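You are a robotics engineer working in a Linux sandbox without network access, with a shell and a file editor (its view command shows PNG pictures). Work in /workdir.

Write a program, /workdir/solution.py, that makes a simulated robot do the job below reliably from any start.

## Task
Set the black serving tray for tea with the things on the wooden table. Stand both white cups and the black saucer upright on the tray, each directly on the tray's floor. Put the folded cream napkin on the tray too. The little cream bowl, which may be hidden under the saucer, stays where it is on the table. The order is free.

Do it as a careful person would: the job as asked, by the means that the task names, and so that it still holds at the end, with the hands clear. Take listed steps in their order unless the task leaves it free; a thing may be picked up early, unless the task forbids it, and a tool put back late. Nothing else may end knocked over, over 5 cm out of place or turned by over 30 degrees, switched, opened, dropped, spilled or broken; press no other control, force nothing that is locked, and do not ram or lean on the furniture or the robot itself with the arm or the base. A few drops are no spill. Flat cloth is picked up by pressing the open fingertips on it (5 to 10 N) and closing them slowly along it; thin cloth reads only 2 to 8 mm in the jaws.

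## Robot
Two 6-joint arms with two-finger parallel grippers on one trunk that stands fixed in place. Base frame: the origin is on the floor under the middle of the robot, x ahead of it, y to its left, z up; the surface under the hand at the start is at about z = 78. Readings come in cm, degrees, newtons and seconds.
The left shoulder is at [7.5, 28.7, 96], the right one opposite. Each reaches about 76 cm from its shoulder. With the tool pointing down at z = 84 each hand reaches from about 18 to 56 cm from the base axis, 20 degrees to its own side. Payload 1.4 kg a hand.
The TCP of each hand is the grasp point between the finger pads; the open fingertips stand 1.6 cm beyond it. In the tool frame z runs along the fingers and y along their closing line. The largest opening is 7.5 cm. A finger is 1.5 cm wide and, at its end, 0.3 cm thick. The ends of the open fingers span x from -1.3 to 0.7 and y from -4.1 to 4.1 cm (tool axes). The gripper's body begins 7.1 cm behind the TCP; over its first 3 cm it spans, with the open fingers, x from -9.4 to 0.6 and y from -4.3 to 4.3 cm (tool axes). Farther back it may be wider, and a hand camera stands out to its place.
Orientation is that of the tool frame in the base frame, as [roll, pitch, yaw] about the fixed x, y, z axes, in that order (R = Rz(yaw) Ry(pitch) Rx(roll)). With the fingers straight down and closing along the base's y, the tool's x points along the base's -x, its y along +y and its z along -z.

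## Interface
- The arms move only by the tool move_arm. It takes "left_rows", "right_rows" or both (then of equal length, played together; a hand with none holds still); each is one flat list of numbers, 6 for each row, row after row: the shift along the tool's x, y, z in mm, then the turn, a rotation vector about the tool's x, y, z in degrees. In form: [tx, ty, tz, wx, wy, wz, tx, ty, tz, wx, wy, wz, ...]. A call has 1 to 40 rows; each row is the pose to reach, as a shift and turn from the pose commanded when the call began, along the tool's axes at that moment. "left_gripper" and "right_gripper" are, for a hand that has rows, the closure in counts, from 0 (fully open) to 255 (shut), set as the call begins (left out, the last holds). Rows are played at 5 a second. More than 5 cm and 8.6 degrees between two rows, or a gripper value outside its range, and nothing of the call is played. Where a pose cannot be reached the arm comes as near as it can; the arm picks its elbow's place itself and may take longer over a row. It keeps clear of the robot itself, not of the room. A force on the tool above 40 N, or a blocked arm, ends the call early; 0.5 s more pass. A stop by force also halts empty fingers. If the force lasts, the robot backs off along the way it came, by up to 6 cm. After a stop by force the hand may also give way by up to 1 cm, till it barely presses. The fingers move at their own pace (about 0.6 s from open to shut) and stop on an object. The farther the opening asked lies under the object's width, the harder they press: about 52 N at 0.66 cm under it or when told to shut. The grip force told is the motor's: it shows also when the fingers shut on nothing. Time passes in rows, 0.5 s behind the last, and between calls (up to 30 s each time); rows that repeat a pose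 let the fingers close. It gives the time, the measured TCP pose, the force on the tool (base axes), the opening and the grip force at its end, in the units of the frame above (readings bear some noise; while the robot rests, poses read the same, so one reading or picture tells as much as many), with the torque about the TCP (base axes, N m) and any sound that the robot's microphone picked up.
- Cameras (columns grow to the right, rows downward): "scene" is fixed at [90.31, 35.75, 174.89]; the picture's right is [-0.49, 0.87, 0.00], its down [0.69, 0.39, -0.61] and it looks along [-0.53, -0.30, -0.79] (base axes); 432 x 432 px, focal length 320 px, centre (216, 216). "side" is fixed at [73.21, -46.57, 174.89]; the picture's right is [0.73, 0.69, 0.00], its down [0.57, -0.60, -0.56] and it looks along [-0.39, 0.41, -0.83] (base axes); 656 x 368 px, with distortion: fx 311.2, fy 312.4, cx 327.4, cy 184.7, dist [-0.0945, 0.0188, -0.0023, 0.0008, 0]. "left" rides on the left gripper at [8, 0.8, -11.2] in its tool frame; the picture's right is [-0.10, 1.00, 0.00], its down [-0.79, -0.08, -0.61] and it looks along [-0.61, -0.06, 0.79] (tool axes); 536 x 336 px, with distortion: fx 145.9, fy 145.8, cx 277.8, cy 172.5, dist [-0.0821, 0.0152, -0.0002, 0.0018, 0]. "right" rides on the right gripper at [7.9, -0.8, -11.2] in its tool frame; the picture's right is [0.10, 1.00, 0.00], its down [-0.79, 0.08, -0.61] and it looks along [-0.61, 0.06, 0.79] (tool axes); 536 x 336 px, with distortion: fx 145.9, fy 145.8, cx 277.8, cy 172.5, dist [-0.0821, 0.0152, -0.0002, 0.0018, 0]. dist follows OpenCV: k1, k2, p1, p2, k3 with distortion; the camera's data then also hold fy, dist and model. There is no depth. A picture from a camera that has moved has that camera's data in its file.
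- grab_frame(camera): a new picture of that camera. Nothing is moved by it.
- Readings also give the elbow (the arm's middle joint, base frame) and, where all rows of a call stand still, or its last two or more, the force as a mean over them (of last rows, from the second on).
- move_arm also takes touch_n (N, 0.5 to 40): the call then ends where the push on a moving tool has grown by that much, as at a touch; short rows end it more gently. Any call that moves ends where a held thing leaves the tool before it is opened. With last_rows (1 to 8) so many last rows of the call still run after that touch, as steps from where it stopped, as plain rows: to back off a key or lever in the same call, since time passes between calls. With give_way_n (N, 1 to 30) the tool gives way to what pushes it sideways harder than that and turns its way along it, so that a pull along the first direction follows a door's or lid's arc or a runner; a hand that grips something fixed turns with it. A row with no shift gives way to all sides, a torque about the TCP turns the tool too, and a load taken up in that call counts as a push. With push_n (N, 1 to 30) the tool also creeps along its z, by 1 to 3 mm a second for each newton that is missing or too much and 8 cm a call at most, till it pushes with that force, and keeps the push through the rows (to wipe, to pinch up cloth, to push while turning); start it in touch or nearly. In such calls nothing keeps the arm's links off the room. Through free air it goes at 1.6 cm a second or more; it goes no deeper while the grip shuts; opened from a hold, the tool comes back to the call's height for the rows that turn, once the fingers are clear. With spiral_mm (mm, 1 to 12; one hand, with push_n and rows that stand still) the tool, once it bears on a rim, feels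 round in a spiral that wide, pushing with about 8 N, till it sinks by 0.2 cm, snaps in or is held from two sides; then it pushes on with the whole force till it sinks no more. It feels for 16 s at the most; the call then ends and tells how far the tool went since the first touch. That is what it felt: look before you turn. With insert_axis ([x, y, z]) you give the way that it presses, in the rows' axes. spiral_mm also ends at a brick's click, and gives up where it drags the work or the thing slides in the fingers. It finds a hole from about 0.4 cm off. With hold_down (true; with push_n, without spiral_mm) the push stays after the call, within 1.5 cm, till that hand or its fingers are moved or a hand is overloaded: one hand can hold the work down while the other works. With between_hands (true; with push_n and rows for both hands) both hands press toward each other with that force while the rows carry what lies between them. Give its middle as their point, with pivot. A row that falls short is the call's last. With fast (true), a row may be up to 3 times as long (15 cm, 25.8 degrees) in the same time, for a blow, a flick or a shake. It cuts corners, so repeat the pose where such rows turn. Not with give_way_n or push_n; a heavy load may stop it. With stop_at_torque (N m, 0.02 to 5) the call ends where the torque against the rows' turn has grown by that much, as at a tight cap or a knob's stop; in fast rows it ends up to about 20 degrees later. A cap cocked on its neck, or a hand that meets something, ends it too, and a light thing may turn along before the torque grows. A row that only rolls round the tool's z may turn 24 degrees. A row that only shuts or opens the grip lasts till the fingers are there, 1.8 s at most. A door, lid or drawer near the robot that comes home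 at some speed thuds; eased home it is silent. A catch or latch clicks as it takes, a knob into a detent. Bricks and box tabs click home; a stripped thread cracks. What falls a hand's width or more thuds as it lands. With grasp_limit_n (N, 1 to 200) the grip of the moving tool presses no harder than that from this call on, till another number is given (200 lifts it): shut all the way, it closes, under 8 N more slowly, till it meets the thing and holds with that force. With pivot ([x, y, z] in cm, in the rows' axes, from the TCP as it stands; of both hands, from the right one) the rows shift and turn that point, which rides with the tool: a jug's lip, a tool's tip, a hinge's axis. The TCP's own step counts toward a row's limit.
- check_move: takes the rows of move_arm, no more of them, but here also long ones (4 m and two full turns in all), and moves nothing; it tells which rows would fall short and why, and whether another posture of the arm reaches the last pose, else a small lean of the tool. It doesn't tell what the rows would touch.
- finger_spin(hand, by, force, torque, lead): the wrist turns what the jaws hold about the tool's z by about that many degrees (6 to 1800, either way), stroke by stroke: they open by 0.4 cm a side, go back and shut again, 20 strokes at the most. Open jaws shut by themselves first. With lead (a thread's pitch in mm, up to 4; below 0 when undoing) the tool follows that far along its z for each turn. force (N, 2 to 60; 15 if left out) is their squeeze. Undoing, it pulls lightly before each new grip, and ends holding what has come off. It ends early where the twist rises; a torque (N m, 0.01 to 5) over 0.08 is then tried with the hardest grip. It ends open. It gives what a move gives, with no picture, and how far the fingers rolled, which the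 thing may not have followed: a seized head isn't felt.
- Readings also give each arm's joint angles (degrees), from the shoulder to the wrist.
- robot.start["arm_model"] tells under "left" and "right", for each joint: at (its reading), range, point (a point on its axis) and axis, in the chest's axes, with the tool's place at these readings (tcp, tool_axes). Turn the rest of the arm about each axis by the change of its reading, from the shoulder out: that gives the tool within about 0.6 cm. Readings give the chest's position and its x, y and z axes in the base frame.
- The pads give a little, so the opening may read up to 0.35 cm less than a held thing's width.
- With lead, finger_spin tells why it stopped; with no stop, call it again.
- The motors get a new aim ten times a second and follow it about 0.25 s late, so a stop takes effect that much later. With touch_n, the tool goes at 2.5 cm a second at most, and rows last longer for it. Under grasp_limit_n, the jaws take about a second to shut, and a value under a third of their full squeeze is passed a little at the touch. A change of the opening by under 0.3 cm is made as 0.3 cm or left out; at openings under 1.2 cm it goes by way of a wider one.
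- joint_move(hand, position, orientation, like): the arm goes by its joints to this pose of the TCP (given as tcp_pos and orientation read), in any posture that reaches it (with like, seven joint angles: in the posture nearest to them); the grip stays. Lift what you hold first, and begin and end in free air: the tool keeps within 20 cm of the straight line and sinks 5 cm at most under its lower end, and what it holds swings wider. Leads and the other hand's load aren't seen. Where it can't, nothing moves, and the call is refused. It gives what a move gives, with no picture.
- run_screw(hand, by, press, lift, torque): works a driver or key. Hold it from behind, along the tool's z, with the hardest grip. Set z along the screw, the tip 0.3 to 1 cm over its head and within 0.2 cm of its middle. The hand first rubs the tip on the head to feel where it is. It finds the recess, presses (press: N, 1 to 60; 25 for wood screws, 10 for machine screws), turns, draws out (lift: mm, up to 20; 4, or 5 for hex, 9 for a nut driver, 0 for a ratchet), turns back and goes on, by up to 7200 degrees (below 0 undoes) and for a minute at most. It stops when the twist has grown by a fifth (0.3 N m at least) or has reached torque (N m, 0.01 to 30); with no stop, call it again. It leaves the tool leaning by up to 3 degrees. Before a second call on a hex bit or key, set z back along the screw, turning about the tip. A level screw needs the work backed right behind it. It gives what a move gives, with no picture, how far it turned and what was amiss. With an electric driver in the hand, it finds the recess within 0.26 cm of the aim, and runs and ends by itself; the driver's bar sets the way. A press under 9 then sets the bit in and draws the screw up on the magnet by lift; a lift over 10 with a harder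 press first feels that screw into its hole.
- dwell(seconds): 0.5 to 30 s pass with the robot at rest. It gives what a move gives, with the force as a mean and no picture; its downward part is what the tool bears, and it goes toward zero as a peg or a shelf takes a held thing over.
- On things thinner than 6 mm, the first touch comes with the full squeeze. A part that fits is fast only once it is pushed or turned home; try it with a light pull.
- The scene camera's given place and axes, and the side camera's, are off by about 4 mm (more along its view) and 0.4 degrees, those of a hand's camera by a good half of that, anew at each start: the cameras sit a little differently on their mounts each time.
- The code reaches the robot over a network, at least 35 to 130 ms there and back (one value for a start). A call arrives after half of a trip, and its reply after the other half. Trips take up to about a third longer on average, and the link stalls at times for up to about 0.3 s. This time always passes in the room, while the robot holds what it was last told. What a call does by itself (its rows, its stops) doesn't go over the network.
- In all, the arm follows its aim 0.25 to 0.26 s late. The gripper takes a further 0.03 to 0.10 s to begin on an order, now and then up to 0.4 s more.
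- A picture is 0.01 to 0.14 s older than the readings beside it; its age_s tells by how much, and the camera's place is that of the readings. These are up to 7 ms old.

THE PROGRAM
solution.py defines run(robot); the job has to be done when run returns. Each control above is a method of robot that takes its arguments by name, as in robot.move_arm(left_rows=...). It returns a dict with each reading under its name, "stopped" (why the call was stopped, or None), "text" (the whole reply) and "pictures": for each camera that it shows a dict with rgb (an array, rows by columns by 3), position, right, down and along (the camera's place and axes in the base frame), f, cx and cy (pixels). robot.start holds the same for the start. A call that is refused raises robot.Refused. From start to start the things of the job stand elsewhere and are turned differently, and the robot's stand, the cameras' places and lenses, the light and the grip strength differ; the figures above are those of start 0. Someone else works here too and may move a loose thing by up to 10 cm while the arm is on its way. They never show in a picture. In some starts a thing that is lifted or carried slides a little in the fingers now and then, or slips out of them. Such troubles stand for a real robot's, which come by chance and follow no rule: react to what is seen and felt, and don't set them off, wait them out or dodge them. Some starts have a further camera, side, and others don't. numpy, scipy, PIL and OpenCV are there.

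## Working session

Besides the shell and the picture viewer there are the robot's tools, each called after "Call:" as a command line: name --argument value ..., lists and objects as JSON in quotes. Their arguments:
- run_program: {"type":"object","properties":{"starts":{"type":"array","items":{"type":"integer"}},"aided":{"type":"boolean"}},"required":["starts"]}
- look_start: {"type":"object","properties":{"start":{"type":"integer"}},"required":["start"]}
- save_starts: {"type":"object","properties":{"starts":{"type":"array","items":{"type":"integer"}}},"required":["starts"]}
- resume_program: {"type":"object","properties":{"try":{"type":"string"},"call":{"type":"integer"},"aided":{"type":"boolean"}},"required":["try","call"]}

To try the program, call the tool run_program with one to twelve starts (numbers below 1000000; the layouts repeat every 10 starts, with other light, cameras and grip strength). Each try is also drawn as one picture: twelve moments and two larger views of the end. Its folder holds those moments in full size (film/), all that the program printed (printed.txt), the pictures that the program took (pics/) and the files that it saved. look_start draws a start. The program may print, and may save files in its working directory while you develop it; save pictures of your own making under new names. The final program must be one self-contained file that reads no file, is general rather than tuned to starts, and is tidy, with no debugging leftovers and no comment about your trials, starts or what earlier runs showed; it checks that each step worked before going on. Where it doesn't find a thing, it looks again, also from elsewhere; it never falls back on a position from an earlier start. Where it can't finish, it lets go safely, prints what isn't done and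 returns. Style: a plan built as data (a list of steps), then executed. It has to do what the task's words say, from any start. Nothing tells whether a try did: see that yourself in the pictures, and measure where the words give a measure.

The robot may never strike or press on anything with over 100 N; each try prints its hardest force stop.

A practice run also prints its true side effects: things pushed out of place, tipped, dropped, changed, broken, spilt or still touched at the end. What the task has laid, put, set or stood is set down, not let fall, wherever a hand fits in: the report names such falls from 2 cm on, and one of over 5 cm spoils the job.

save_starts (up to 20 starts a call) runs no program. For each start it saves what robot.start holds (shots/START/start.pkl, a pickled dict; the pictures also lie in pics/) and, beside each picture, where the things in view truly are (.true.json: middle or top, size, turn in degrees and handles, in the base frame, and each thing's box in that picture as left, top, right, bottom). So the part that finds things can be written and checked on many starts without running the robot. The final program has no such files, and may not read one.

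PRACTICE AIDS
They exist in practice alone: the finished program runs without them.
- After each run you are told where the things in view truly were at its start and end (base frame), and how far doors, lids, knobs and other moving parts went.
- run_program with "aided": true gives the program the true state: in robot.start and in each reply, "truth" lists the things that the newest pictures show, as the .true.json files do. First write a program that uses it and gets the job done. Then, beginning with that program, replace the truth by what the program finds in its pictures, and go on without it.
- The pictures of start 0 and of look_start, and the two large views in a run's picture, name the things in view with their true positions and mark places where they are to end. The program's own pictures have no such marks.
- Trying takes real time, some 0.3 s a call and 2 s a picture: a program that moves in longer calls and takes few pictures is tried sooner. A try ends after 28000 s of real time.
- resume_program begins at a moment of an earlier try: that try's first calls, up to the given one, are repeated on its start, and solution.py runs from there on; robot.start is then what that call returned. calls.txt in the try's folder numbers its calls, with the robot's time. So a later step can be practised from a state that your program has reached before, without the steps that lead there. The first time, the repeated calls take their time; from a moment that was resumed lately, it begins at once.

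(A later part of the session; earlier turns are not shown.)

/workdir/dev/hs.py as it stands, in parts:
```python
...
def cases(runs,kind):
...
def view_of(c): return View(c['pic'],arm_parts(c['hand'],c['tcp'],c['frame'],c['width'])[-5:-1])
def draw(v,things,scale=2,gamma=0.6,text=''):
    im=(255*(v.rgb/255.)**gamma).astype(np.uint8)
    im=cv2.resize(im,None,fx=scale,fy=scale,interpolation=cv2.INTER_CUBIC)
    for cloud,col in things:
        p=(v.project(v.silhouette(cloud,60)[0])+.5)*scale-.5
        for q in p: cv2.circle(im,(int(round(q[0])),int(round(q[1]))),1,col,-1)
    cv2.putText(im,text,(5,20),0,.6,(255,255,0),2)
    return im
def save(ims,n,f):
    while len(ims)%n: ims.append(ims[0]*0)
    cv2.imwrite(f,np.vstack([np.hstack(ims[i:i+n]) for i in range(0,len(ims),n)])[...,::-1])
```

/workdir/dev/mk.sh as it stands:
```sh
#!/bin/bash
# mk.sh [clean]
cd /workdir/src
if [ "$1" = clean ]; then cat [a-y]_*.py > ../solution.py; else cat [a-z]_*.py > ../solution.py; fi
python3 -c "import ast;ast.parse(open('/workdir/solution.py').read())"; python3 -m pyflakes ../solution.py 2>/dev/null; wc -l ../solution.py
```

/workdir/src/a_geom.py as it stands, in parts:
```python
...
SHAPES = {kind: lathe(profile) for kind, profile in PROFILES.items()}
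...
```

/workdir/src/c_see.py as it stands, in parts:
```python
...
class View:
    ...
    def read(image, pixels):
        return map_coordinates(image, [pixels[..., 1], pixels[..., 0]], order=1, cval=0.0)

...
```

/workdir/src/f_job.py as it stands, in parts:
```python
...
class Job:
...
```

View /workdir/pics/m1.png

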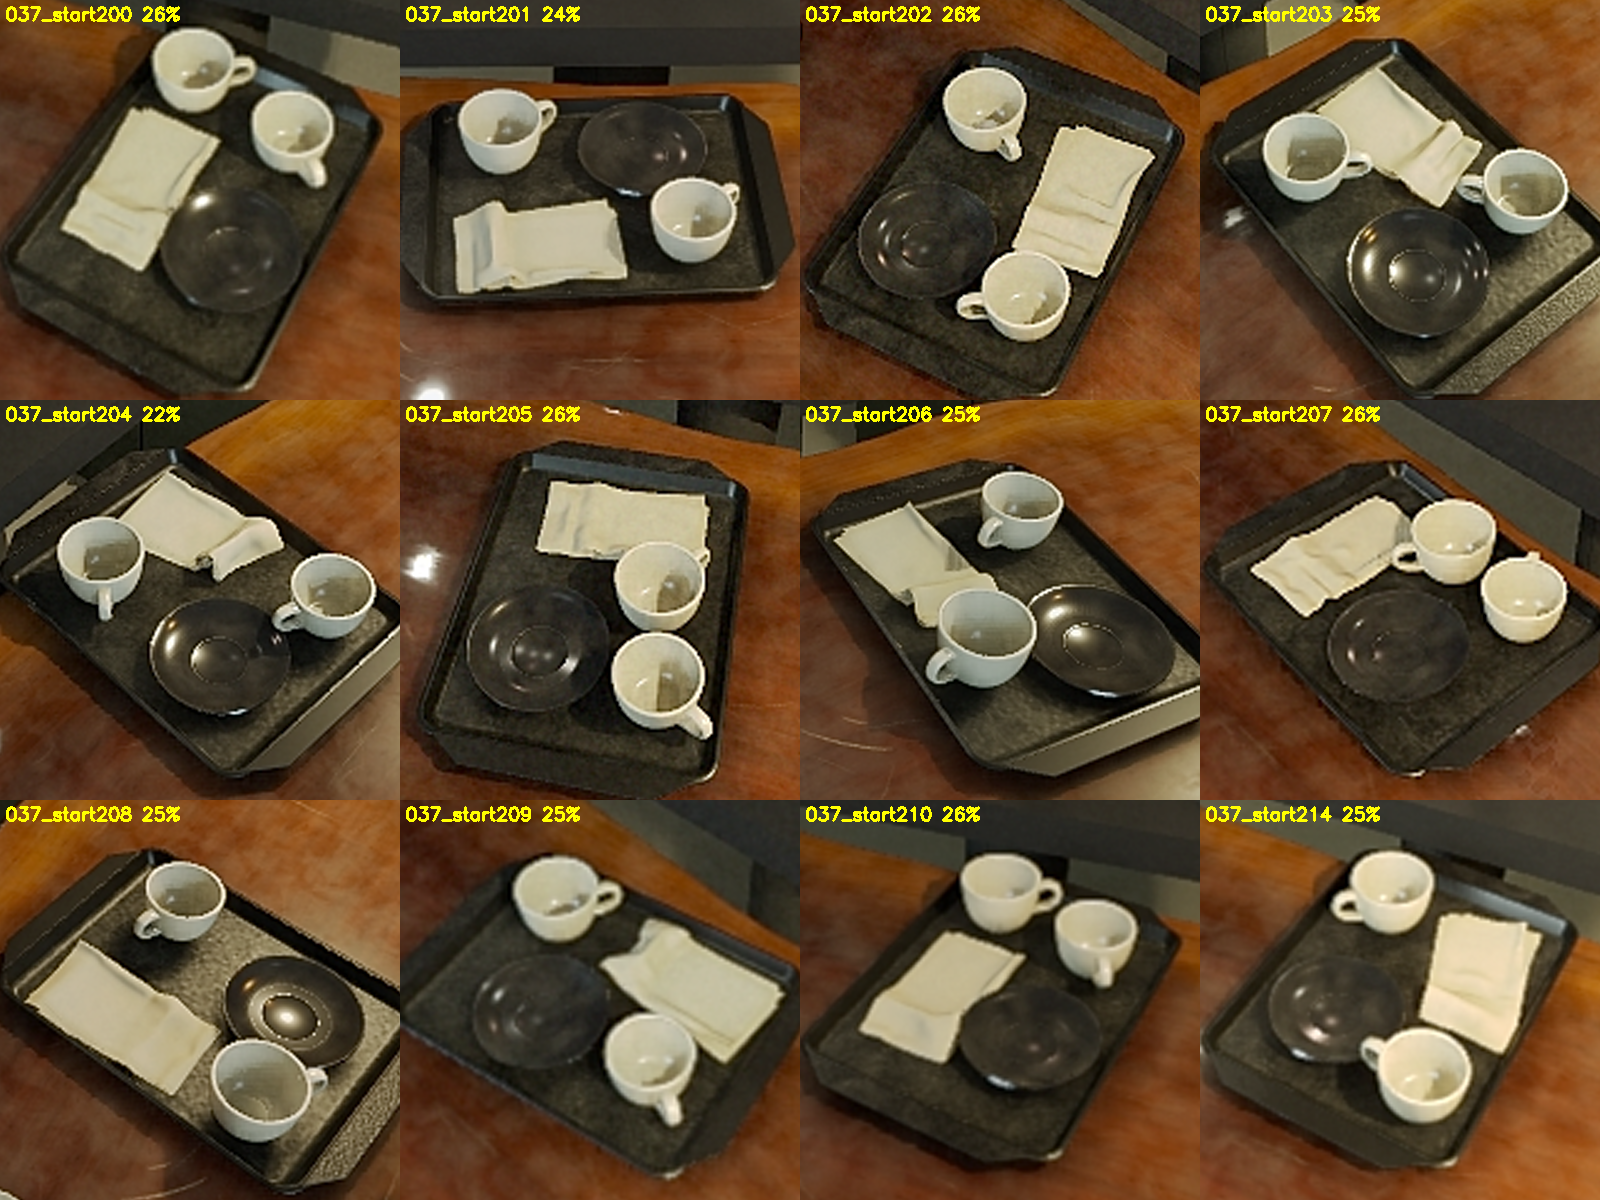

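```bash
cd /workdir/dev; cat > t47.py <<'EOF'
exec(open('/workdir/dev/hs.py').read())
ims=[]
for c in cases(['/workdir/runs/'+sys.argv[1]],sys.argv[2]):
    v=view_of(c); ims.append(draw(v,[(SHAPES[sys.argv[2]]+c['true'],(0,255,0)),(SHAPES[sys.argv[2]]+c['found'],(255,0,0))],scale=1.6,text=str(c['n'])))
save(ims[:6],2,'/workdir/pics/m1.png')
EOF
python3 t47.py 037_start208 saucer; sed -n 16,32p ../runs/037_start208/dbg.txt | cut -c1-200; sed -n 45,111p ../runs/037_start214/dbg.txt | grep -v "grip<\|press" | cut -c1-260
```

```text
    ARRANGE saucer[68.3 -0.2] napkin[ 52.  -10.7]y351 cup[48.1  6.5] cup[55.2 -1.6] gap 0.8
    TRANSFER right tilt 57 [-6.8  0.   1.8] 300.0 12.0
14 r swing<travel t42 [ 48.3 -30.9  91.7] el95 Fz 0.2 w 3.5 
    15 PLUMB [-1.8 -1.6]
    15 DISH [ 53.3 -39.9  79.7] e[ 0.3  0.1 -1.3] [1.3 1.7] q0.70 s0.92
16 r move<pick_dish t44 [ 47.7 -30.9  84.4] el100 Fz 2.5 w 3.5 
    17 DISH [ 53.5 -40.4  79.7] e[ 0.5 -0.4 -1.3] [1.5 1.8] q0.69 s0.90
18 r move<pick_dish t46 [ 50.2 -34.3  81.6] el99 Fz 1.1 w 3.5 
19 r grip<pick_dish t50 [ 50.7 -34.6  82.4] el98 Fz 1.7 w 0.62  [saucer [ 53.3 -40.1  81.1 -89.    4. ]] [tasting bowl [ 53.1 -40.   78.2 -90.    4. ]]
    CARRY top 6.0
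20 r move<bring_dish t51 [ 50.1 -34.2  84. ] el98 Fz -4.4 w 0.6  [saucer [ 52.9 -39.5  81.6 -87.   11. ]] [tasting bowl [ 53.  -40.1  78.  -89.    0. ]]
21 r move<bring_dish t52 [ 50.6 -34.5  85.3] el97 Fz -4.5 w 0.6  [saucer [ 53.3 -39.8  83.1 -87.    9. ]]
22 r bring_dish<set_dish t57 [61.7 -2.4 82.3] el79 Fz 0.6 w 0.6  [saucer [ 67.7  -2.2  79.2 -17.   14. ]]
    HELD [ 0.8 -0.3  0. ] true e[0.7 1.2 1.6]
    PLACE [67.6  0.  78.3]
25 r move<release_dish t61 [60.5 -1.7 81.8] el84 Fz -2.1 w 0.6  [saucer [ 66.6  -1.4  79.  -17.   10. ]]
26 r touch_down<release_dish t64 [61.2 -1.  81.1] el83 Fz 3.3 w 0.6  [saucer [ 67.4  -0.7  78.8 -17.    6. ]]
    DRAG [0. 0. 0.]
    ARRANGE napkin[34.1 14.3]y355 cup[31.3 -1.3] cup[51.9 13.1] gap 0.6
39 r swing<travel t115 [ 61.1 -28.   92.1] el46 Fz -1.5 w 7.51 
40 r move<travel t117 [ 63.4 -27.8  87.8] el43 Fz 0.4 w 7.51 
    41 PLUMB [ 2.4 -4.8]
    NAPKIN shift [0.1 0.3 0. ] e[-0.3  0.3]
42 r move<pinch_napkin t119 [ 63.2 -27.7  81.9] el35 Fz 0.9 w 7.51 
    43 PLUMB [ 2.5 -4.8]
44 r move<pinch_napkin t121 [ 63.2 -27.5  79.3] el41 Fz 0.7 w 7.51 
54 r move<pinch_napkin t139 [ 61.5 -25.8  85.7] el49 Fz -1.0 w 0.48  [napkin [ 64.7 -23.7  88.2  16. ]]
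55 r move<pinch_napkin t142 [ 56.7 -22.9  97.7] el50 Fz -1.7 w 0.48  [napkin [ 56.7 -23.3 100.2   5. ]]
56 r swing<lay_napkin t150 [23.6 14.8 97.2] el59 Fz -2.9 w 0.48  [napkin [ 22.7  15.9 100.    5. ]]
58 pic  [napkin [ 23.   15.9 100.    5. ]]
    59 PLUMB [ 2.4 -3.3]
60 r lay_napkin<set_napkin t159 [37.9 13.9 80.2] el48 Fz 0.0 w 0.48  [napkin [32.  15.1 83.  20. ]]
69 r move<lay_napkin t173 [37.  12.7 84.1] el48 Fz -1.2 w 7.51 
70 r move<rise t175 [36.1 11.2 92.4] el44 Fz -1.1 w 7.51 
71 r swing<travel t184 [ 36.4 -38.2  99.5] el91 Fz 1.9 w 7.51 
72 r swing<travel t188 [ 19.8 -46.1  98.1] el114 Fz 2.8 w 7.51 
74 | SCENE | tray[41.1  6.3 78. ] e[ 0.3 -0.   0. ] y0 | saucer[47.   0.9 78.3] e[-0.3 -0.4  0. ] | napkin[29.6 15.6 78.3] e[-1.8  0.4] h[8.  5.9] y5 | bowl[ 52.8 -35.4  78. ] e[-0.2 -0.4  0. ] | cup[ 31.3 -25.9  78. ] e[-0.4 -0.3  0. ] y2 | cup[59.2 33.8 78. 
    ARRANGE napkin[33.4 13.5]y5 cup[32.1 -1. ] cup[52.9 13.2] gap 0.3
    ARRANGE napkin[33.4 13.5]y5 cup[32.1 -1. ] cup[52.9 13.2] gap 0.3
    SLIDE napkin right [30.9 14.9 78.7] [ 3.8 -2.1 -0. ]
75 r swing<travel t205 [30.3 14.8 92. ] el49 Fz -3.3 w 0.0 
76 r move<travel t206 [30.4 15.  88.4] el57 Fz 1.8 w 0.0 
    77 PLUMB [1.8 6.8]
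    NAPKIN shift [ 0.7 -2.6  0. ] e[-1.1 -2.3]
78 r move<slide t209 [31.3 11.8 81.6] el76 Fz 1.2 w 0.0 
79 r touch_down<slide t212 [31.6 12.2 79.5] el77 Fz 3.1 w 0.0 
80 r move<slide t214 [35.3 10.8 79.4] el74 Fz 2.3 w 0.0  [napkin [35.2 14.2 81.9 23. ]]
81 r move<slide t216 [35.3 10.  82.1] el66 Fz -2.1 w 0.0 
82 r move<rise t218 [35.3  9.8 91.7] el47 Fz -2.2 w 0.0 
83 r swing<travel t225 [ 19.2 -46.   98. ] el115 Fz 2.2 w 0.0 
85 | SCENE | tray[40.3  6.  78. ] e[-0.5 -0.3  0. ] y1 | saucer[46.7  1.  78.3] e[-0.6 -0.3  0. ] | napkin[33.9 14.3 78.3] e[-1.5  0.2] h[8.1 5.8] y8 | bowl[ 52.6 -35.3  78. ] e[-0.4 -0.3 -0. ] | cup[ 31.  -25.8  78. ] e[-0.6 -0.2  0. ] y2 | cup[59.1 33.9 78. 
    ARRANGE napkin[32.6 13.2]y8 cup[31.7 -1.5] cup[52.4 13. ] gap 0.1
    ARRANGE napkin[32.6 13.2]y8 cup[31.7 -1.5] cup[52.4 13. ] gap 0.1
    SLIDE napkin right [32.8 13.3 78.7] [-1.2 -1.1  0. ]
86 r swing<travel t243 [31.8 13.5 92.3] el52 Fz 0.9 w 0.0 
87 r move<travel t244 [32.3 13.3 88.2] el61 Fz 2.6 w 0.0 
    88 PLUMB [ 4.  -1.5]
    NAPKIN shift [ 2.  -1.2  0. ] e[ 0.5 -1. ]
89 r move<slide t247 [34.5 11.9 81.7] el68 Fz 2.4 w 0.0 
90 r touch_down<slide t250 [34.7 12.2 79.4] el71 Fz 4.3 w 0.0 
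91 r move<slide t251 [34.  11.5 79.4] el78 Fz -0.2 w 0.0  [napkin [35.2 14.  81.6 24. ]]
92 r move<slide t253 [33.5 11.  82.5] el70 Fz -2.0 w 0.0  [napkin [35.  13.6 81.4 25. ]]
93 r move<rise t255 [33.5 10.9 92.2] el52 Fz -2.7 w 0.0 
94 r swing<travel t262 [ 19.2 -46.2  98. ] el114 Fz 3.5 w 0.0 
96 | SCENE | tray[40.4  6.  78. ] e[-0.4 -0.3 -0. ] y1 | saucer[46.7  1.  78.3] e[-0.6 -0.3 -0. ] | napkin[34.  13.6 78.3] e[-1.   0.1] h[9.1 5.7] y9 | bowl[ 52.6 -35.3  78. ] e[-0.4 -0.3 -0. ] | cup[ 31.  -25.8  78. ] e[-0.6 -0.2  0. ] y2 | cup[59.1 33.9 78. 
    ARRANGE cup[30.9 -0. ] cup[52.2 13.1] gap 1.6
    ARRANGE cup[30.9 -0. ] cup[52.2 13.1] gap 1.6
```

View /workdir/pics/m1.png

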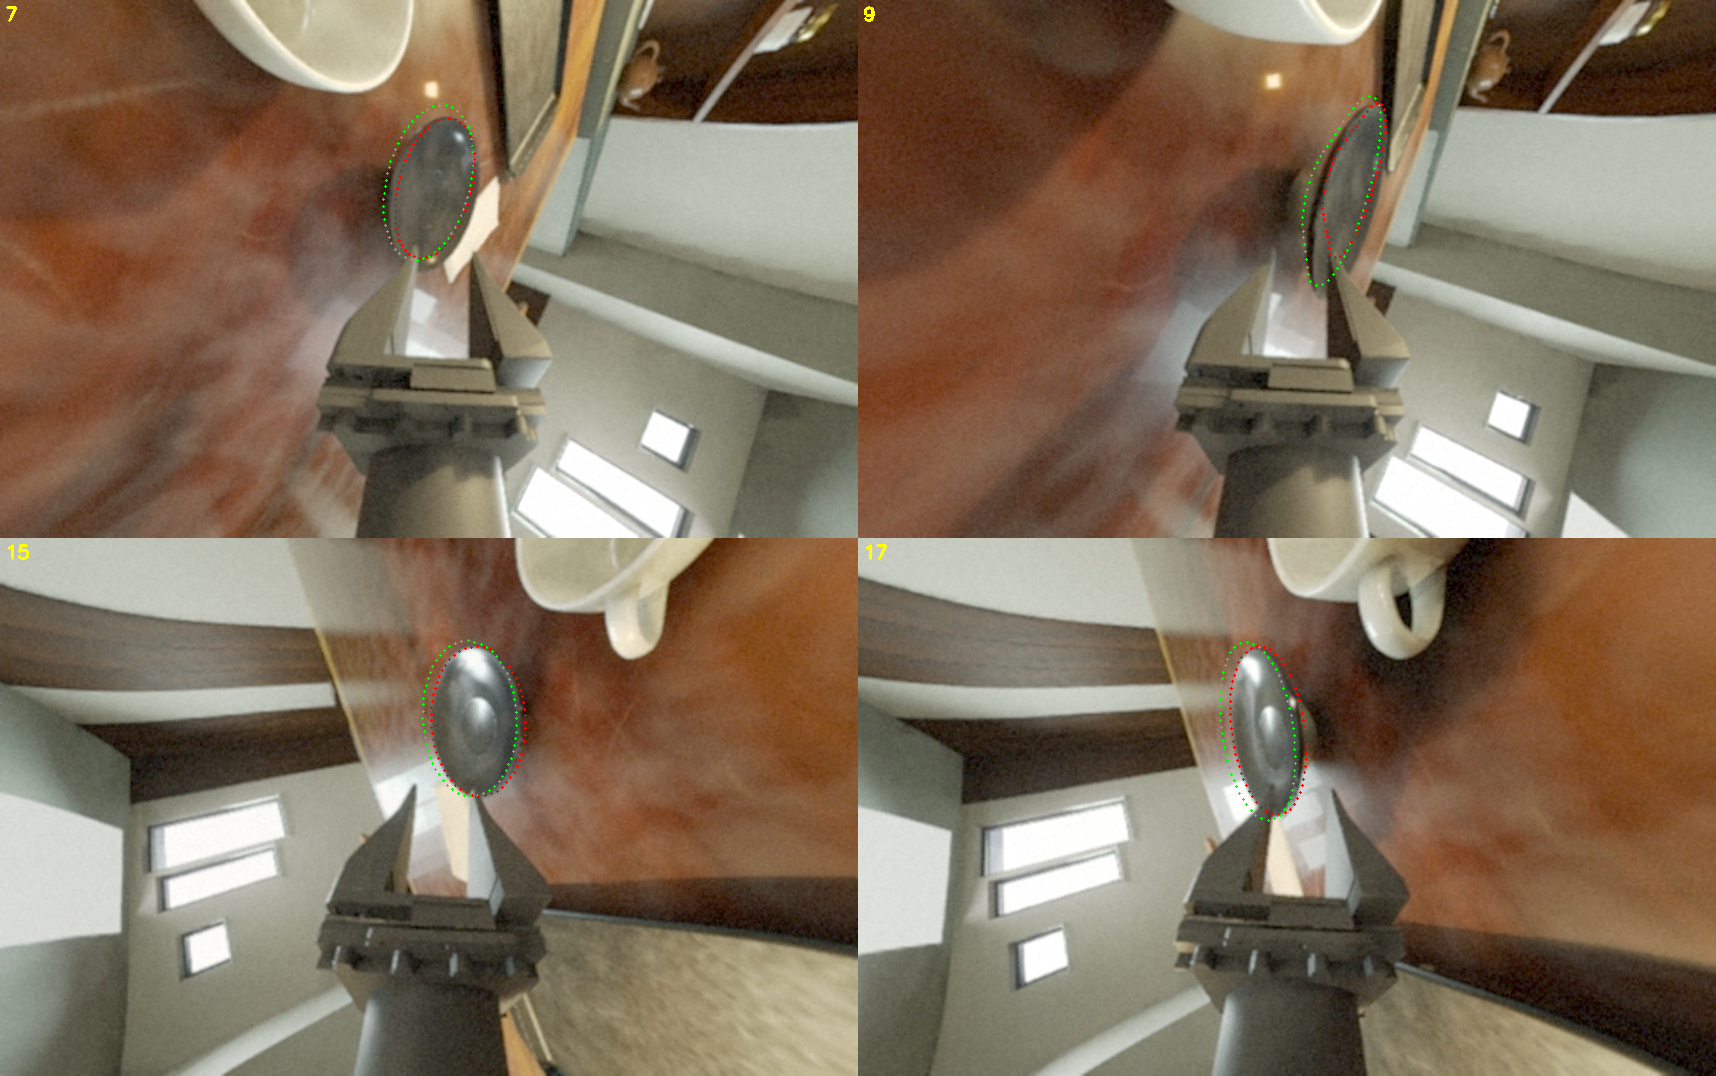

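```bash
cd /workdir; cat >> src/z_debug.py <<'EOF'
NO_SIDE = True
_init = Job.__init__
def _init2(s, robot):
    _init(s, robot)
    if NO_SIDE: s.cameras = ['scene']
Job.__init__ = _init2
EOF
dev/mk.sh
```

```text
1741 ../solution.py
```

Call:
run_program --starts '[220,221,222,223,224,225,226,227,228,229,34,20]' --aided true

```text
start 220: the program ran to its end; ended at 285 s after 102 calls; force stops 0; side effects: none; picture: runs/038_start220/film.png
truly, at the start (base frame, cm): saucer middle [53.0, -30.0, 82.1], turned -90.0 degrees; tray top [44.5, 11.0, 78.3], turned -11.0 degrees; small cup middle [42.1, 47.3, 81.1], turned 54.0 degrees; large cup middle [32.7, -29.5, 81.4], turned 135.0 degrees; napkin middle [72.9, -23.9, 78.2], its own corners [[71.5, -12.8, 78.1], [72.8, -13.4, 78.4], [71.4, -13.3, 78.2], [73.6, -12.9, 78.2]], 27% lying open; serving tray middle [44.5, 11.0, 79.2], turned -11.0 degrees; tasting bowl middle [53.0, -30.0, 79.5], turned -90.0 degrees
truly, at the end (base frame, cm): saucer middle [51.0, 16.4, 79.4], turned -29.0 degrees; tray top [44.5, 11.0, 78.3], turned -11.0 degrees; small cup middle [37.3, 20.1, 81.4], turned 29.0 degrees; large cup middle [31.2, 7.4, 81.7], turned 112.0 degrees; napkin middle [45.8, 4.2, 78.8], its own corners [[40.6, -0.3, 78.4], [35.9, 1.8, 78.4], [36.0, 0.9, 78.4], [40.2, 1.4, 78.3]], 23% lying open; teaspoon middle [21.5, 71.5, 86.7], turned -4.0 degrees; teaspoon middle [22.0, 76.2, 86.7], turned 3.0 degrees; tasting bowl middle [53.0, -30.0, 79.5], turned -90.0 degrees
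102 The tray is set.

start 221: the program ran to its end; ended at 211 s after 87 calls; force stops 0; side effects: none; picture: runs/038_start221/film.png
truly, at the start (base frame, cm): saucer middle [48.0, -40.0, 82.1], turned -90.0 degrees; tray top [37.9, -3.9, 78.3], turned -88.0 degrees; small cup middle [44.5, 30.2, 81.1], turned 136.0 degrees; large cup middle [28.0, -46.1, 81.4], turned 123.0 degrees; napkin middle [67.9, -33.9, 78.2], its own corners [[66.5, -22.8, 78.1], [67.8, -23.4, 78.4], [66.4, -23.3, 78.2], [68.6, -22.9, 78.2]], 27% lying open; serving tray middle [37.9, -3.9, 79.2], turned -88.0 degrees; tasting bowl middle [48.0, -40.0, 79.5], turned -90.0 degrees
truly, at the end (base frame, cm): saucer middle [31.6, 4.9, 79.4], turned -44.0 degrees; tray top [37.9, -3.9, 78.3], turned -88.0 degrees; small cup middle [44.4, 7.5, 81.4], turned 134.0 degrees; large cup middle [30.3, -12.1, 81.7], turned 124.0 degrees; napkin middle [44.2, -10.5, 78.9], its own corners [[36.8, -2.7, 78.5], [38.9, -2.2, 78.7], [37.5, -3.1, 78.6], [38.6, -2.1, 78.5]], 23% lying open; teaspoon middle [16.5, 61.5, 86.7], turned -4.0 degrees; teaspoon middle [17.0, 66.2, 86.7], turned 3.0 degrees; tasting bowl middle [48.0, -40.0, 79.5], turned -91.0 degrees; sugar bowl lid middle [49.5, 63.5, 93.6], turned -90.0 degrees; sugar bowl middle [49.5, 63.5, 89.2], turned -90.0 degrees; tea box middle [17.0, 79.0, 125.9], turned -1.0 degrees
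87 The tray is set.

start 222: the program ran to its end; ended at 341 s after 116 calls; force stops 0; side effects: none; picture: runs/038_start222/film.png
truly, at the start (base frame, cm): saucer middle [48.0, -40.0, 82.1], turned -90.0 degrees; tray top [47.1, -0.5, 78.3], turned 14.0 degrees; small cup middle [48.3, 26.9, 81.1], turned 13.0 degrees; large cup middle [32.7, -42.9, 81.4], turned 74.0 degrees; napkin middle [67.9, -33.9, 78.2], its own corners [[66.5, -22.8, 78.1], [67.8, -23.4, 78.4], [66.4, -23.3, 78.2], [68.6, -22.9, 78.2]], 27% lying open; serving tray middle [47.1, -0.5, 79.2], turned 14.0 degrees; tasting bowl middle [48.0, -40.0, 79.5], turned -90.0 degrees
truly, at the end (base frame, cm): saucer middle [57.3, -2.8, 79.4], turned -55.0 degrees; tray top [47.1, -0.5, 78.3], turned 14.0 degrees; small cup middle [56.0, 9.3, 81.4], turned -41.0 degrees; large cup middle [38.2, -8.0, 81.7], turned 82.0 degrees; napkin middle [39.5, 4.0, 78.7], its own corners [[33.5, -5.4, 78.4], [32.0, -3.3, 78.7], [33.3, -4.6, 78.5], [32.3, -3.9, 78.5]], 26% lying open; teaspoon middle [16.5, 61.5, 86.7], turned -4.0 degrees; teaspoon middle [17.0, 66.2, 86.7], turned 3.0 degrees; tasting bowl middle [48.0, -40.0, 79.5], turned -89.0 degrees; sugar bowl lid middle [49.5, 63.5, 93.6], turned -90.0 degrees; sugar bowl middle [49.5, 63.5, 89.2], turned -90.0 degrees
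94 Trying to stand the second cup on the tray: the hand does not see the cup where it was.
116 The tray is set.

start 223: the program ran to its end; ended at 287 s after 105 calls; force stops 0; side effects: none; picture: runs/038_start223/film.png
truly, at the start (base frame, cm): saucer middle [53.0, -40.0, 82.1], turned -90.0 degrees; tray top [50.5, -3.7, 78.3], turned 1.0 degrees; small cup middle [43.0, 26.1, 81.1], turned -143.0 degrees; large cup middle [28.3, -32.3, 81.4], turned 7.0 degrees; napkin middle [72.9, -33.9, 78.2], its own corners [[71.5, -22.8, 78.1], [72.8, -23.4, 78.4], [71.4, -23.3, 78.2], [73.6, -22.9, 78.2]], 27% lying open; serving tray middle [50.5, -3.7, 79.2], turned 1.0 degrees; tasting bowl middle [53.0, -40.0, 79.5], turned -90.0 degrees
truly, at the end (base frame, cm): saucer middle [58.4, -8.7, 79.4], turned -64.0 degrees; tray top [50.5, -3.7, 78.3], turned 1.0 degrees; small cup middle [59.3, 5.4, 81.4], turned 137.0 degrees; large cup middle [41.2, -11.0, 81.7], turned 48.0 degrees; napkin middle [43.6, 2.4, 78.8], its own corners [[35.7, -5.0, 78.4], [35.0, -3.0, 78.7], [36.1, -4.5, 78.5], [34.7, -3.3, 78.5]], 24% lying open; teaspoon middle [21.5, 61.5, 86.7], turned -4.0 degrees; teaspoon middle [22.0, 66.2, 86.7], turned 3.0 degrees; tasting bowl middle [53.0, -40.0, 79.5], turned -90.0 degrees; sugar bowl lid middle [54.5, 63.5, 93.6], turned -90.0 degrees; sugar bowl middle [54.5, 63.5, 89.2], turned -90.0 degrees
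68 Trying to stand the first cup on the tray: the hand does not see the cup where it was.
105 The tray is set.

start 224: the program ran to its end; ended at 461 s after 159 calls; force stops 0; side effects: none; picture: runs/038_start224/film.png
truly, at the start (base frame, cm): saucer middle [53.0, -35.0, 82.1], turned -90.0 degrees; tray top [40.4, 6.2, 78.3], turned 175.0 degrees; small cup middle [58.3, 33.3, 81.1], turned -147.0 degrees; large cup middle [32.7, -26.4, 81.4], turned -37.0 degrees; napkin middle [72.9, -28.9, 78.2], its own corners [[71.5, -17.8, 78.1], [72.8, -18.4, 78.4], [71.4, -18.3, 78.2], [73.6, -17.9, 78.2]], 27% lying open; serving tray middle [40.4, 6.2, 79.2], turned 175.0 degrees; tasting bowl middle [53.0, -35.0, 79.5], turned -90.0 degrees
truly, at the end (base frame, cm): saucer middle [46.4, 2.1, 79.4], turned -77.0 degrees; tray top [40.4, 6.2, 78.3], turned 175.0 degrees; small cup middle [54.0, 11.5, 81.4], turned -110.0 degrees; large cup middle [31.4, -0.2, 81.7], turned -41.0 degrees; napkin middle [37.9, 13.8, 79.0], its own corners [[32.6, 8.8, 78.3], [29.5, 9.2, 78.5], [29.3, 8.4, 78.4], [30.8, 10.0, 78.4]], 22% lying open; teaspoon middle [21.5, 66.5, 86.7], turned -4.0 degrees; teaspoon middle [22.0, 71.2, 86.7], turned 3.0 degrees; tasting bowl middle [53.0, -35.0, 79.5], turned -89.0 degrees; sugar bowl lid middle [54.5, 68.5, 93.6], turned -90.0 degrees; sugar bowl middle [54.5, 68.5, 89.2], turned -90.0 degrees
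71 Trying to lay the napkin on the tray: the hand does not see the napkin where it was.
79 Trying to lay the napkin on the tray: the hand does not see the napkin where it was.
87 Trying to lay the napkin on the tray: the hand does not see the napkin where it was.
159 The tray is set.

start 225: the program ran to its end; ended at 294 s after 110 calls; force stops 0; side effects: none; picture: runs/038_start225/film.png
truly, at the start (base frame, cm): saucer middle [53.0, -40.0, 82.1], turned -90.0 degrees; tray top [52.8, -5.1, 78.3], turned -174.0 degrees; small cup middle [52.3, 26.6, 81.1], turned 104.0 degrees; large cup middle [33.0, -31.4, 81.4], turned -108.0 degrees; napkin middle [72.9, -33.9, 78.2], its own corners [[71.5, -22.8, 78.1], [72.8, -23.4, 78.4], [71.4, -23.3, 78.2], [73.6, -22.9, 78.2]], 27% lying open; serving tray middle [52.8, -5.1, 79.2], turned -174.0 degrees; tasting bowl middle [53.0, -40.0, 79.5], turned -90.0 degrees
truly, at the end (base frame, cm): saucer middle [60.5, -8.9, 79.4], turned -40.0 degrees; tray top [52.8, -5.1, 78.3], turned -174.0 degrees; small cup middle [63.8, 4.0, 81.4], turned 9.0 degrees; large cup middle [44.1, -12.4, 81.7], turned -109.0 degrees; napkin middle [45.2, 1.9, 78.7], its own corners [[37.1, -5.7, 78.4], [36.7, -4.2, 78.7], [37.5, -5.3, 78.5], [36.1, -3.9, 78.5]], 26% lying open; teaspoon middle [21.5, 61.5, 86.7], turned -4.0 degrees; teaspoon middle [22.0, 66.2, 86.7], turned 3.0 degrees; tasting bowl middle [53.0, -40.0, 79.5], turned -89.0 degrees; sugar bowl lid middle [54.5, 63.5, 93.6], turned -90.0 degrees; sugar bowl middle [54.5, 63.5, 89.2], turned -90.0 degrees
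110 The tray is set.

start 226: the program ran to its end; ended at 263 s after 98 calls; force stops 0; side effects: none; picture: runs/038_start226/film.png
truly, at the start (base frame, cm): saucer middle [53.0, -35.0, 82.1], turned -90.0 degrees; tray top [56.3, 3.6, 78.3], turned 176.0 degrees; small cup middle [38.8, 31.5, 81.1], turned -83.0 degrees; large cup middle [32.9, -28.6, 81.4], turned 158.0 degrees; napkin middle [72.9, -28.9, 78.2], its own corners [[71.5, -17.8, 78.1], [72.8, -18.4, 78.4], [71.4, -18.3, 78.2], [73.6, -17.9, 78.2]], 27% lying open; serving tray middle [56.3, 3.6, 79.2], turned 176.0 degrees; tasting bowl middle [53.0, -35.0, 79.5], turned -90.0 degrees
truly, at the end (base frame, cm): saucer middle [66.0, 7.6, 79.4], turned -101.0 degrees; tray top [56.3, 3.6, 78.3], turned 176.0 degrees; small cup middle [48.7, 10.0, 81.4], turned -73.0 degrees; large cup middle [60.4, -5.1, 81.7], turned -157.0 degrees; napkin middle [47.9, -1.7, 78.8], its own corners [[37.9, -5.5, 78.9], [38.4, -5.5, 78.8], [38.9, -6.7, 78.5], [37.9, -3.9, 79.1]], 24% lying open; teaspoon middle [21.5, 66.5, 86.7], turned -4.0 degrees; teaspoon middle [22.0, 71.2, 86.7], turned 3.0 degrees; tasting bowl middle [53.0, -35.0, 79.5], turned -90.0 degrees
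98 The tray is set.

start 227: the program ran to its end; ended at 336 s after 122 calls; force stops 0; side effects: none; picture: runs/038_start227/film.png
truly, at the start (base frame, cm): saucer middle [53.0, -40.0, 82.1], turned -90.0 degrees; tray top [41.9, -5.4, 78.3], turned -95.0 degrees; small cup middle [43.8, 27.2, 81.1], turned -82.0 degrees; large cup middle [34.2, -36.4, 81.4], turned -27.0 degrees; napkin middle [72.9, -33.9, 78.2], its own corners [[71.5, -22.7, 78.1], [72.8, -23.4, 78.4], [71.4, -23.3, 78.2], [73.6, -22.9, 78.2]], 27% lying open; serving tray middle [41.9, -5.4, 79.2], turned -95.0 degrees; tasting bowl middle [53.0, -40.0, 79.5], turned -90.0 degrees
truly, at the end (base frame, cm): saucer middle [48.2, 3.7, 79.4], turned -80.0 degrees; tray top [41.9, -5.4, 78.3], turned -95.0 degrees; small cup middle [34.8, 6.0, 81.4], turned -80.0 degrees; large cup middle [46.4, -16.3, 81.7], turned -27.0 degrees; napkin middle [33.6, -9.5, 78.7], its own corners [[28.7, 0.2, 78.4], [29.9, 0.1, 78.7], [28.8, -0.2, 78.5], [30.6, 0.8, 78.6]], 25% lying open; teaspoon middle [21.5, 61.5, 86.7], turned -4.0 degrees; teaspoon middle [22.0, 66.2, 86.7], turned 3.0 degrees; tasting bowl middle [53.0, -40.0, 79.5], turned -91.0 degrees; sugar bowl lid middle [54.5, 63.5, 93.6], turned -90.0 degrees; sugar bowl middle [54.5, 63.5, 89.2], turned -90.0 degrees
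71 Trying to stand the first cup on the tray: the left arm stopped: stopped in row 2 (left hand): the held thing left the tool; the commanded pose is now the measured one.
122 The tray is set.

start 228: the program ran to its end; ended at 262 s after 95 calls; force stops 0; side effects: none; picture: runs/038_start228/film.png
truly, at the start (base frame, cm): saucer middle [53.0, -40.0, 82.1], turned -90.0 degrees; tray top [58.2, -3.8, 78.3], turned -9.0 degrees; small cup middle [43.3, 36.6, 81.1], turned -170.0 degrees; large cup middle [36.5, -38.0, 81.4], turned 60.0 degrees; napkin middle [72.9, -33.9, 78.2], its own corners [[71.5, -22.8, 78.1], [72.8, -23.4, 78.4], [71.4, -23.3, 78.2], [73.6, -22.9, 78.2]], 27% lying open; tasting bowl middle [53.0, -40.0, 79.5], turned -90.0 degrees; serving tray middle [58.2, -3.8, 79.2], turned -9.0 degrees
truly, at the end (base frame, cm): saucer middle [66.4, 0.1, 79.4], turned -17.0 degrees; tray top [58.2, -3.8, 78.3], turned -9.0 degrees; small cup middle [48.0, 4.0, 81.4], turned -157.0 degrees; large cup middle [66.1, -12.7, 81.7], turned 50.0 degrees; napkin middle [50.1, -10.0, 78.7], its own corners [[39.8, -14.1, 78.4], [40.1, -12.3, 78.6], [40.5, -13.6, 78.5], [39.8, -12.2, 78.5]], 25% lying open; teaspoon middle [21.5, 61.5, 86.7], turned -4.0 degrees; teaspoon middle [22.0, 66.2, 86.7], turned 3.0 degrees; tasting bowl middle [53.0, -40.0, 79.5], turned -90.0 degrees; sugar bowl lid middle [54.5, 63.5, 93.6], turned -90.0 degrees; sugar bowl middle [54.5, 63.5, 89.2], turned -90.0 degrees; tea box middle [22.0, 79.0, 125.9], turned -1.0 degrees
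95 The tray is set.

start 229: the program ran to its end; ended at 251 s after 95 calls; force stops 0; side effects: none; picture: runs/038_start229/film.png
truly, at the start (base frame, cm): saucer middle [53.0, -35.0, 82.1], turned -90.0 degrees; tray top [44.6, 0.8, 78.3], turned -82.0 degrees; small cup middle [39.5, 41.7, 81.1], turned 90.0 degrees; large cup middle [27.2, -41.5, 81.4], turned 138.0 degrees; napkin middle [72.9, -28.9, 78.2], its own corners [[71.5, -17.8, 78.1], [72.8, -18.4, 78.4], [71.4, -18.3, 78.2], [73.6, -17.9, 78.2]], 27% lying open; serving tray middle [44.6, 0.8, 79.2], turned -82.0 degrees; tasting bowl middle [53.0, -35.0, 79.5], turned -90.0 degrees
truly, at the end (base frame, cm): saucer middle [50.2, -3.4, 79.4], turned -74.0 degrees; tray top [44.6, 0.8, 78.3], turned -82.0 degrees; small cup middle [48.7, 12.6, 81.4], turned 64.0 degrees; large cup middle [37.8, -10.2, 81.7], turned 138.0 degrees; napkin middle [35.5, 7.5, 78.8], its own corners [[28.8, 15.8, 78.4], [29.8, 15.9, 79.0], [29.1, 15.6, 78.7], [30.1, 16.6, 79.0]], 24% lying open; teaspoon middle [21.5, 66.5, 86.7], turned -4.0 degrees; teaspoon middle [22.0, 71.2, 86.7], turned 3.0 degrees; tasting bowl middle [53.0, -35.0, 79.5], turned -89.0 degrees; sugar bowl lid middle [54.5, 68.5, 93.6], turned -90.0 degrees; sugar bowl middle [54.5, 68.5, 89.2], turned -90.0 degrees
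95 The tray is set.

start 34: the program ran to its end; ended at 590 s after 189 calls; force stops 0; side effects: none; picture: runs/038_start34/film.png
truly, at the start (base frame, cm): saucer middle [53.0, -35.0, 82.1], turned -90.0 degrees; tray top [40.4, 6.2, 78.3], turned 175.0 degrees; small cup middle [58.3, 33.3, 81.1], turned -147.0 degrees; large cup middle [32.7, -26.4, 81.4], turned -37.0 degrees; napkin middle [72.9, -28.9, 78.2], its own corners [[71.5, -17.8, 78.1], [72.8, -18.4, 78.4], [71.4, -18.3, 78.2], [73.6, -17.9, 78.2]], 27% lying open; serving tray middle [40.4, 6.2, 79.2], turned 175.0 degrees; tasting bowl middle [53.0, -35.0, 79.5], turned -90.0 degrees
truly, at the end (base frame, cm): saucer middle [49.0, 1.0, 79.4], turned -40.0 degrees; tray top [40.4, 6.2, 78.3], turned 175.0 degrees; small cup middle [52.5, 12.0, 81.4], turned -96.0 degrees; large cup middle [32.2, 0.5, 81.7], turned -47.0 degrees; napkin middle [35.2, 13.3, 78.8], its own corners [[25.4, 7.9, 78.4], [26.2, 8.3, 78.6], [26.7, 7.7, 78.5], [25.2, 9.6, 78.5]], 25% lying open; teaspoon middle [21.5, 66.5, 86.7], turned -4.0 degrees; teaspoon middle [22.0, 71.2, 86.7], turned 3.0 degrees; tasting bowl middle [53.0, -35.0, 79.5], turned -90.0 degrees; sugar bowl lid middle [54.5, 68.5, 93.6], turned -90.0 degrees; sugar bowl middle [54.5, 68.5, 89.2], turned -90.0 degrees
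149 Trying to stand the second cup on the tray: the hand does not see the cup where it was.
155 Trying to stand the second cup on the tray: the hand does not see the cup where it was.
159 Trying to stand the second cup on the tray: the hand does not see the cup where it was.
164 Trying to stand the second cup on the tray: the hand does not see the cup where it was.
172 Trying to stand the second cup on the tray: the hand does not see the cup where it was.
186 Trying to stand the second cup on the tray: the cup is not in the fingers.
189 Not done: stand the second cup on the tray.

start 20: the program ran to its end; ended at 290 s after 109 calls; force stops 0; side effects: none; picture: runs/038_start20/film.png
truly, at the start (base frame, cm): saucer middle [53.0, -30.0, 82.1], turned -90.0 degrees; tray top [44.5, 11.0, 78.3], turned -11.0 degrees; small cup middle [42.1, 47.3, 81.1], turned 54.0 degrees; large cup middle [32.7, -29.5, 81.4], turned 135.0 degrees; napkin middle [72.9, -23.9, 78.2], its own corners [[71.5, -12.8, 78.1], [72.8, -13.4, 78.4], [71.4, -13.3, 78.2], [73.6, -12.9, 78.2]], 27% lying open; serving tray middle [44.5, 11.0, 79.2], turned -11.0 degrees; tasting bowl middle [53.0, -30.0, 79.5], turned -90.0 degrees
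truly, at the end (base frame, cm): saucer middle [52.7, 14.6, 79.4], turned -28.0 degrees; tray top [44.5, 11.0, 78.3], turned -11.0 degrees; small cup middle [37.9, 19.3, 81.4], turned 58.0 degrees; large cup middle [31.5, 5.5, 81.7], turned 113.0 degrees; napkin middle [45.6, 3.2, 78.8], its own corners [[35.0, 0.5, 78.4], [35.4, 1.4, 78.7], [35.6, 0.5, 78.5], [35.1, 2.3, 78.5]], 24% lying open; teaspoon middle [21.5, 71.5, 86.7], turned -4.0 degrees; teaspoon middle [22.0, 76.2, 86.7], turned 3.0 degrees; tasting bowl middle [53.0, -30.0, 79.5], turned -90.0 degrees; sugar bowl lid middle [54.5, 73.5, 93.6], turned -90.0 degrees
72 Trying to stand the first cup on the tray: the hand does not see the cup where it was.
109 The tray is set.
```

```bash
cd /workdir; wc -l src/*; cat dev/mk.sh; ls runs | tail -30
```

```text
  145 src/a_geom.py
   80 src/b_kin.py
  561 src/c_see.py
  312 src/d_plan.py
  135 src/e_arm.py
  404 src/f_job.py
  104 src/z_debug.py
 1741 total
#!/bin/bash
# mk.sh [clean]
cd /workdir/src
if [ "$1" = clean ]; then cat [a-y]_*.py > ../solution.py; else cat [a-z]_*.py > ../solution.py; fi
python3 -c "import ast;ast.parse(open('/workdir/solution.py').read())"; python3 -m pyflakes ../solution.py 2>/dev/null; wc -l ../solution.py
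031_start52
031_start53
031_start54
031_start55
031_start56
031_start58
037_start200
037_start201
037_start202
037_start203
037_start204
037_start205
037_start206
037_start207
037_start208
037_start209
037_start210
037_start214
038_start20
038_start220
038_start221
038_start222
038_start223
038_start224
038_start225
038_start226
038_start227
038_start228
038_start229
038_start34
```

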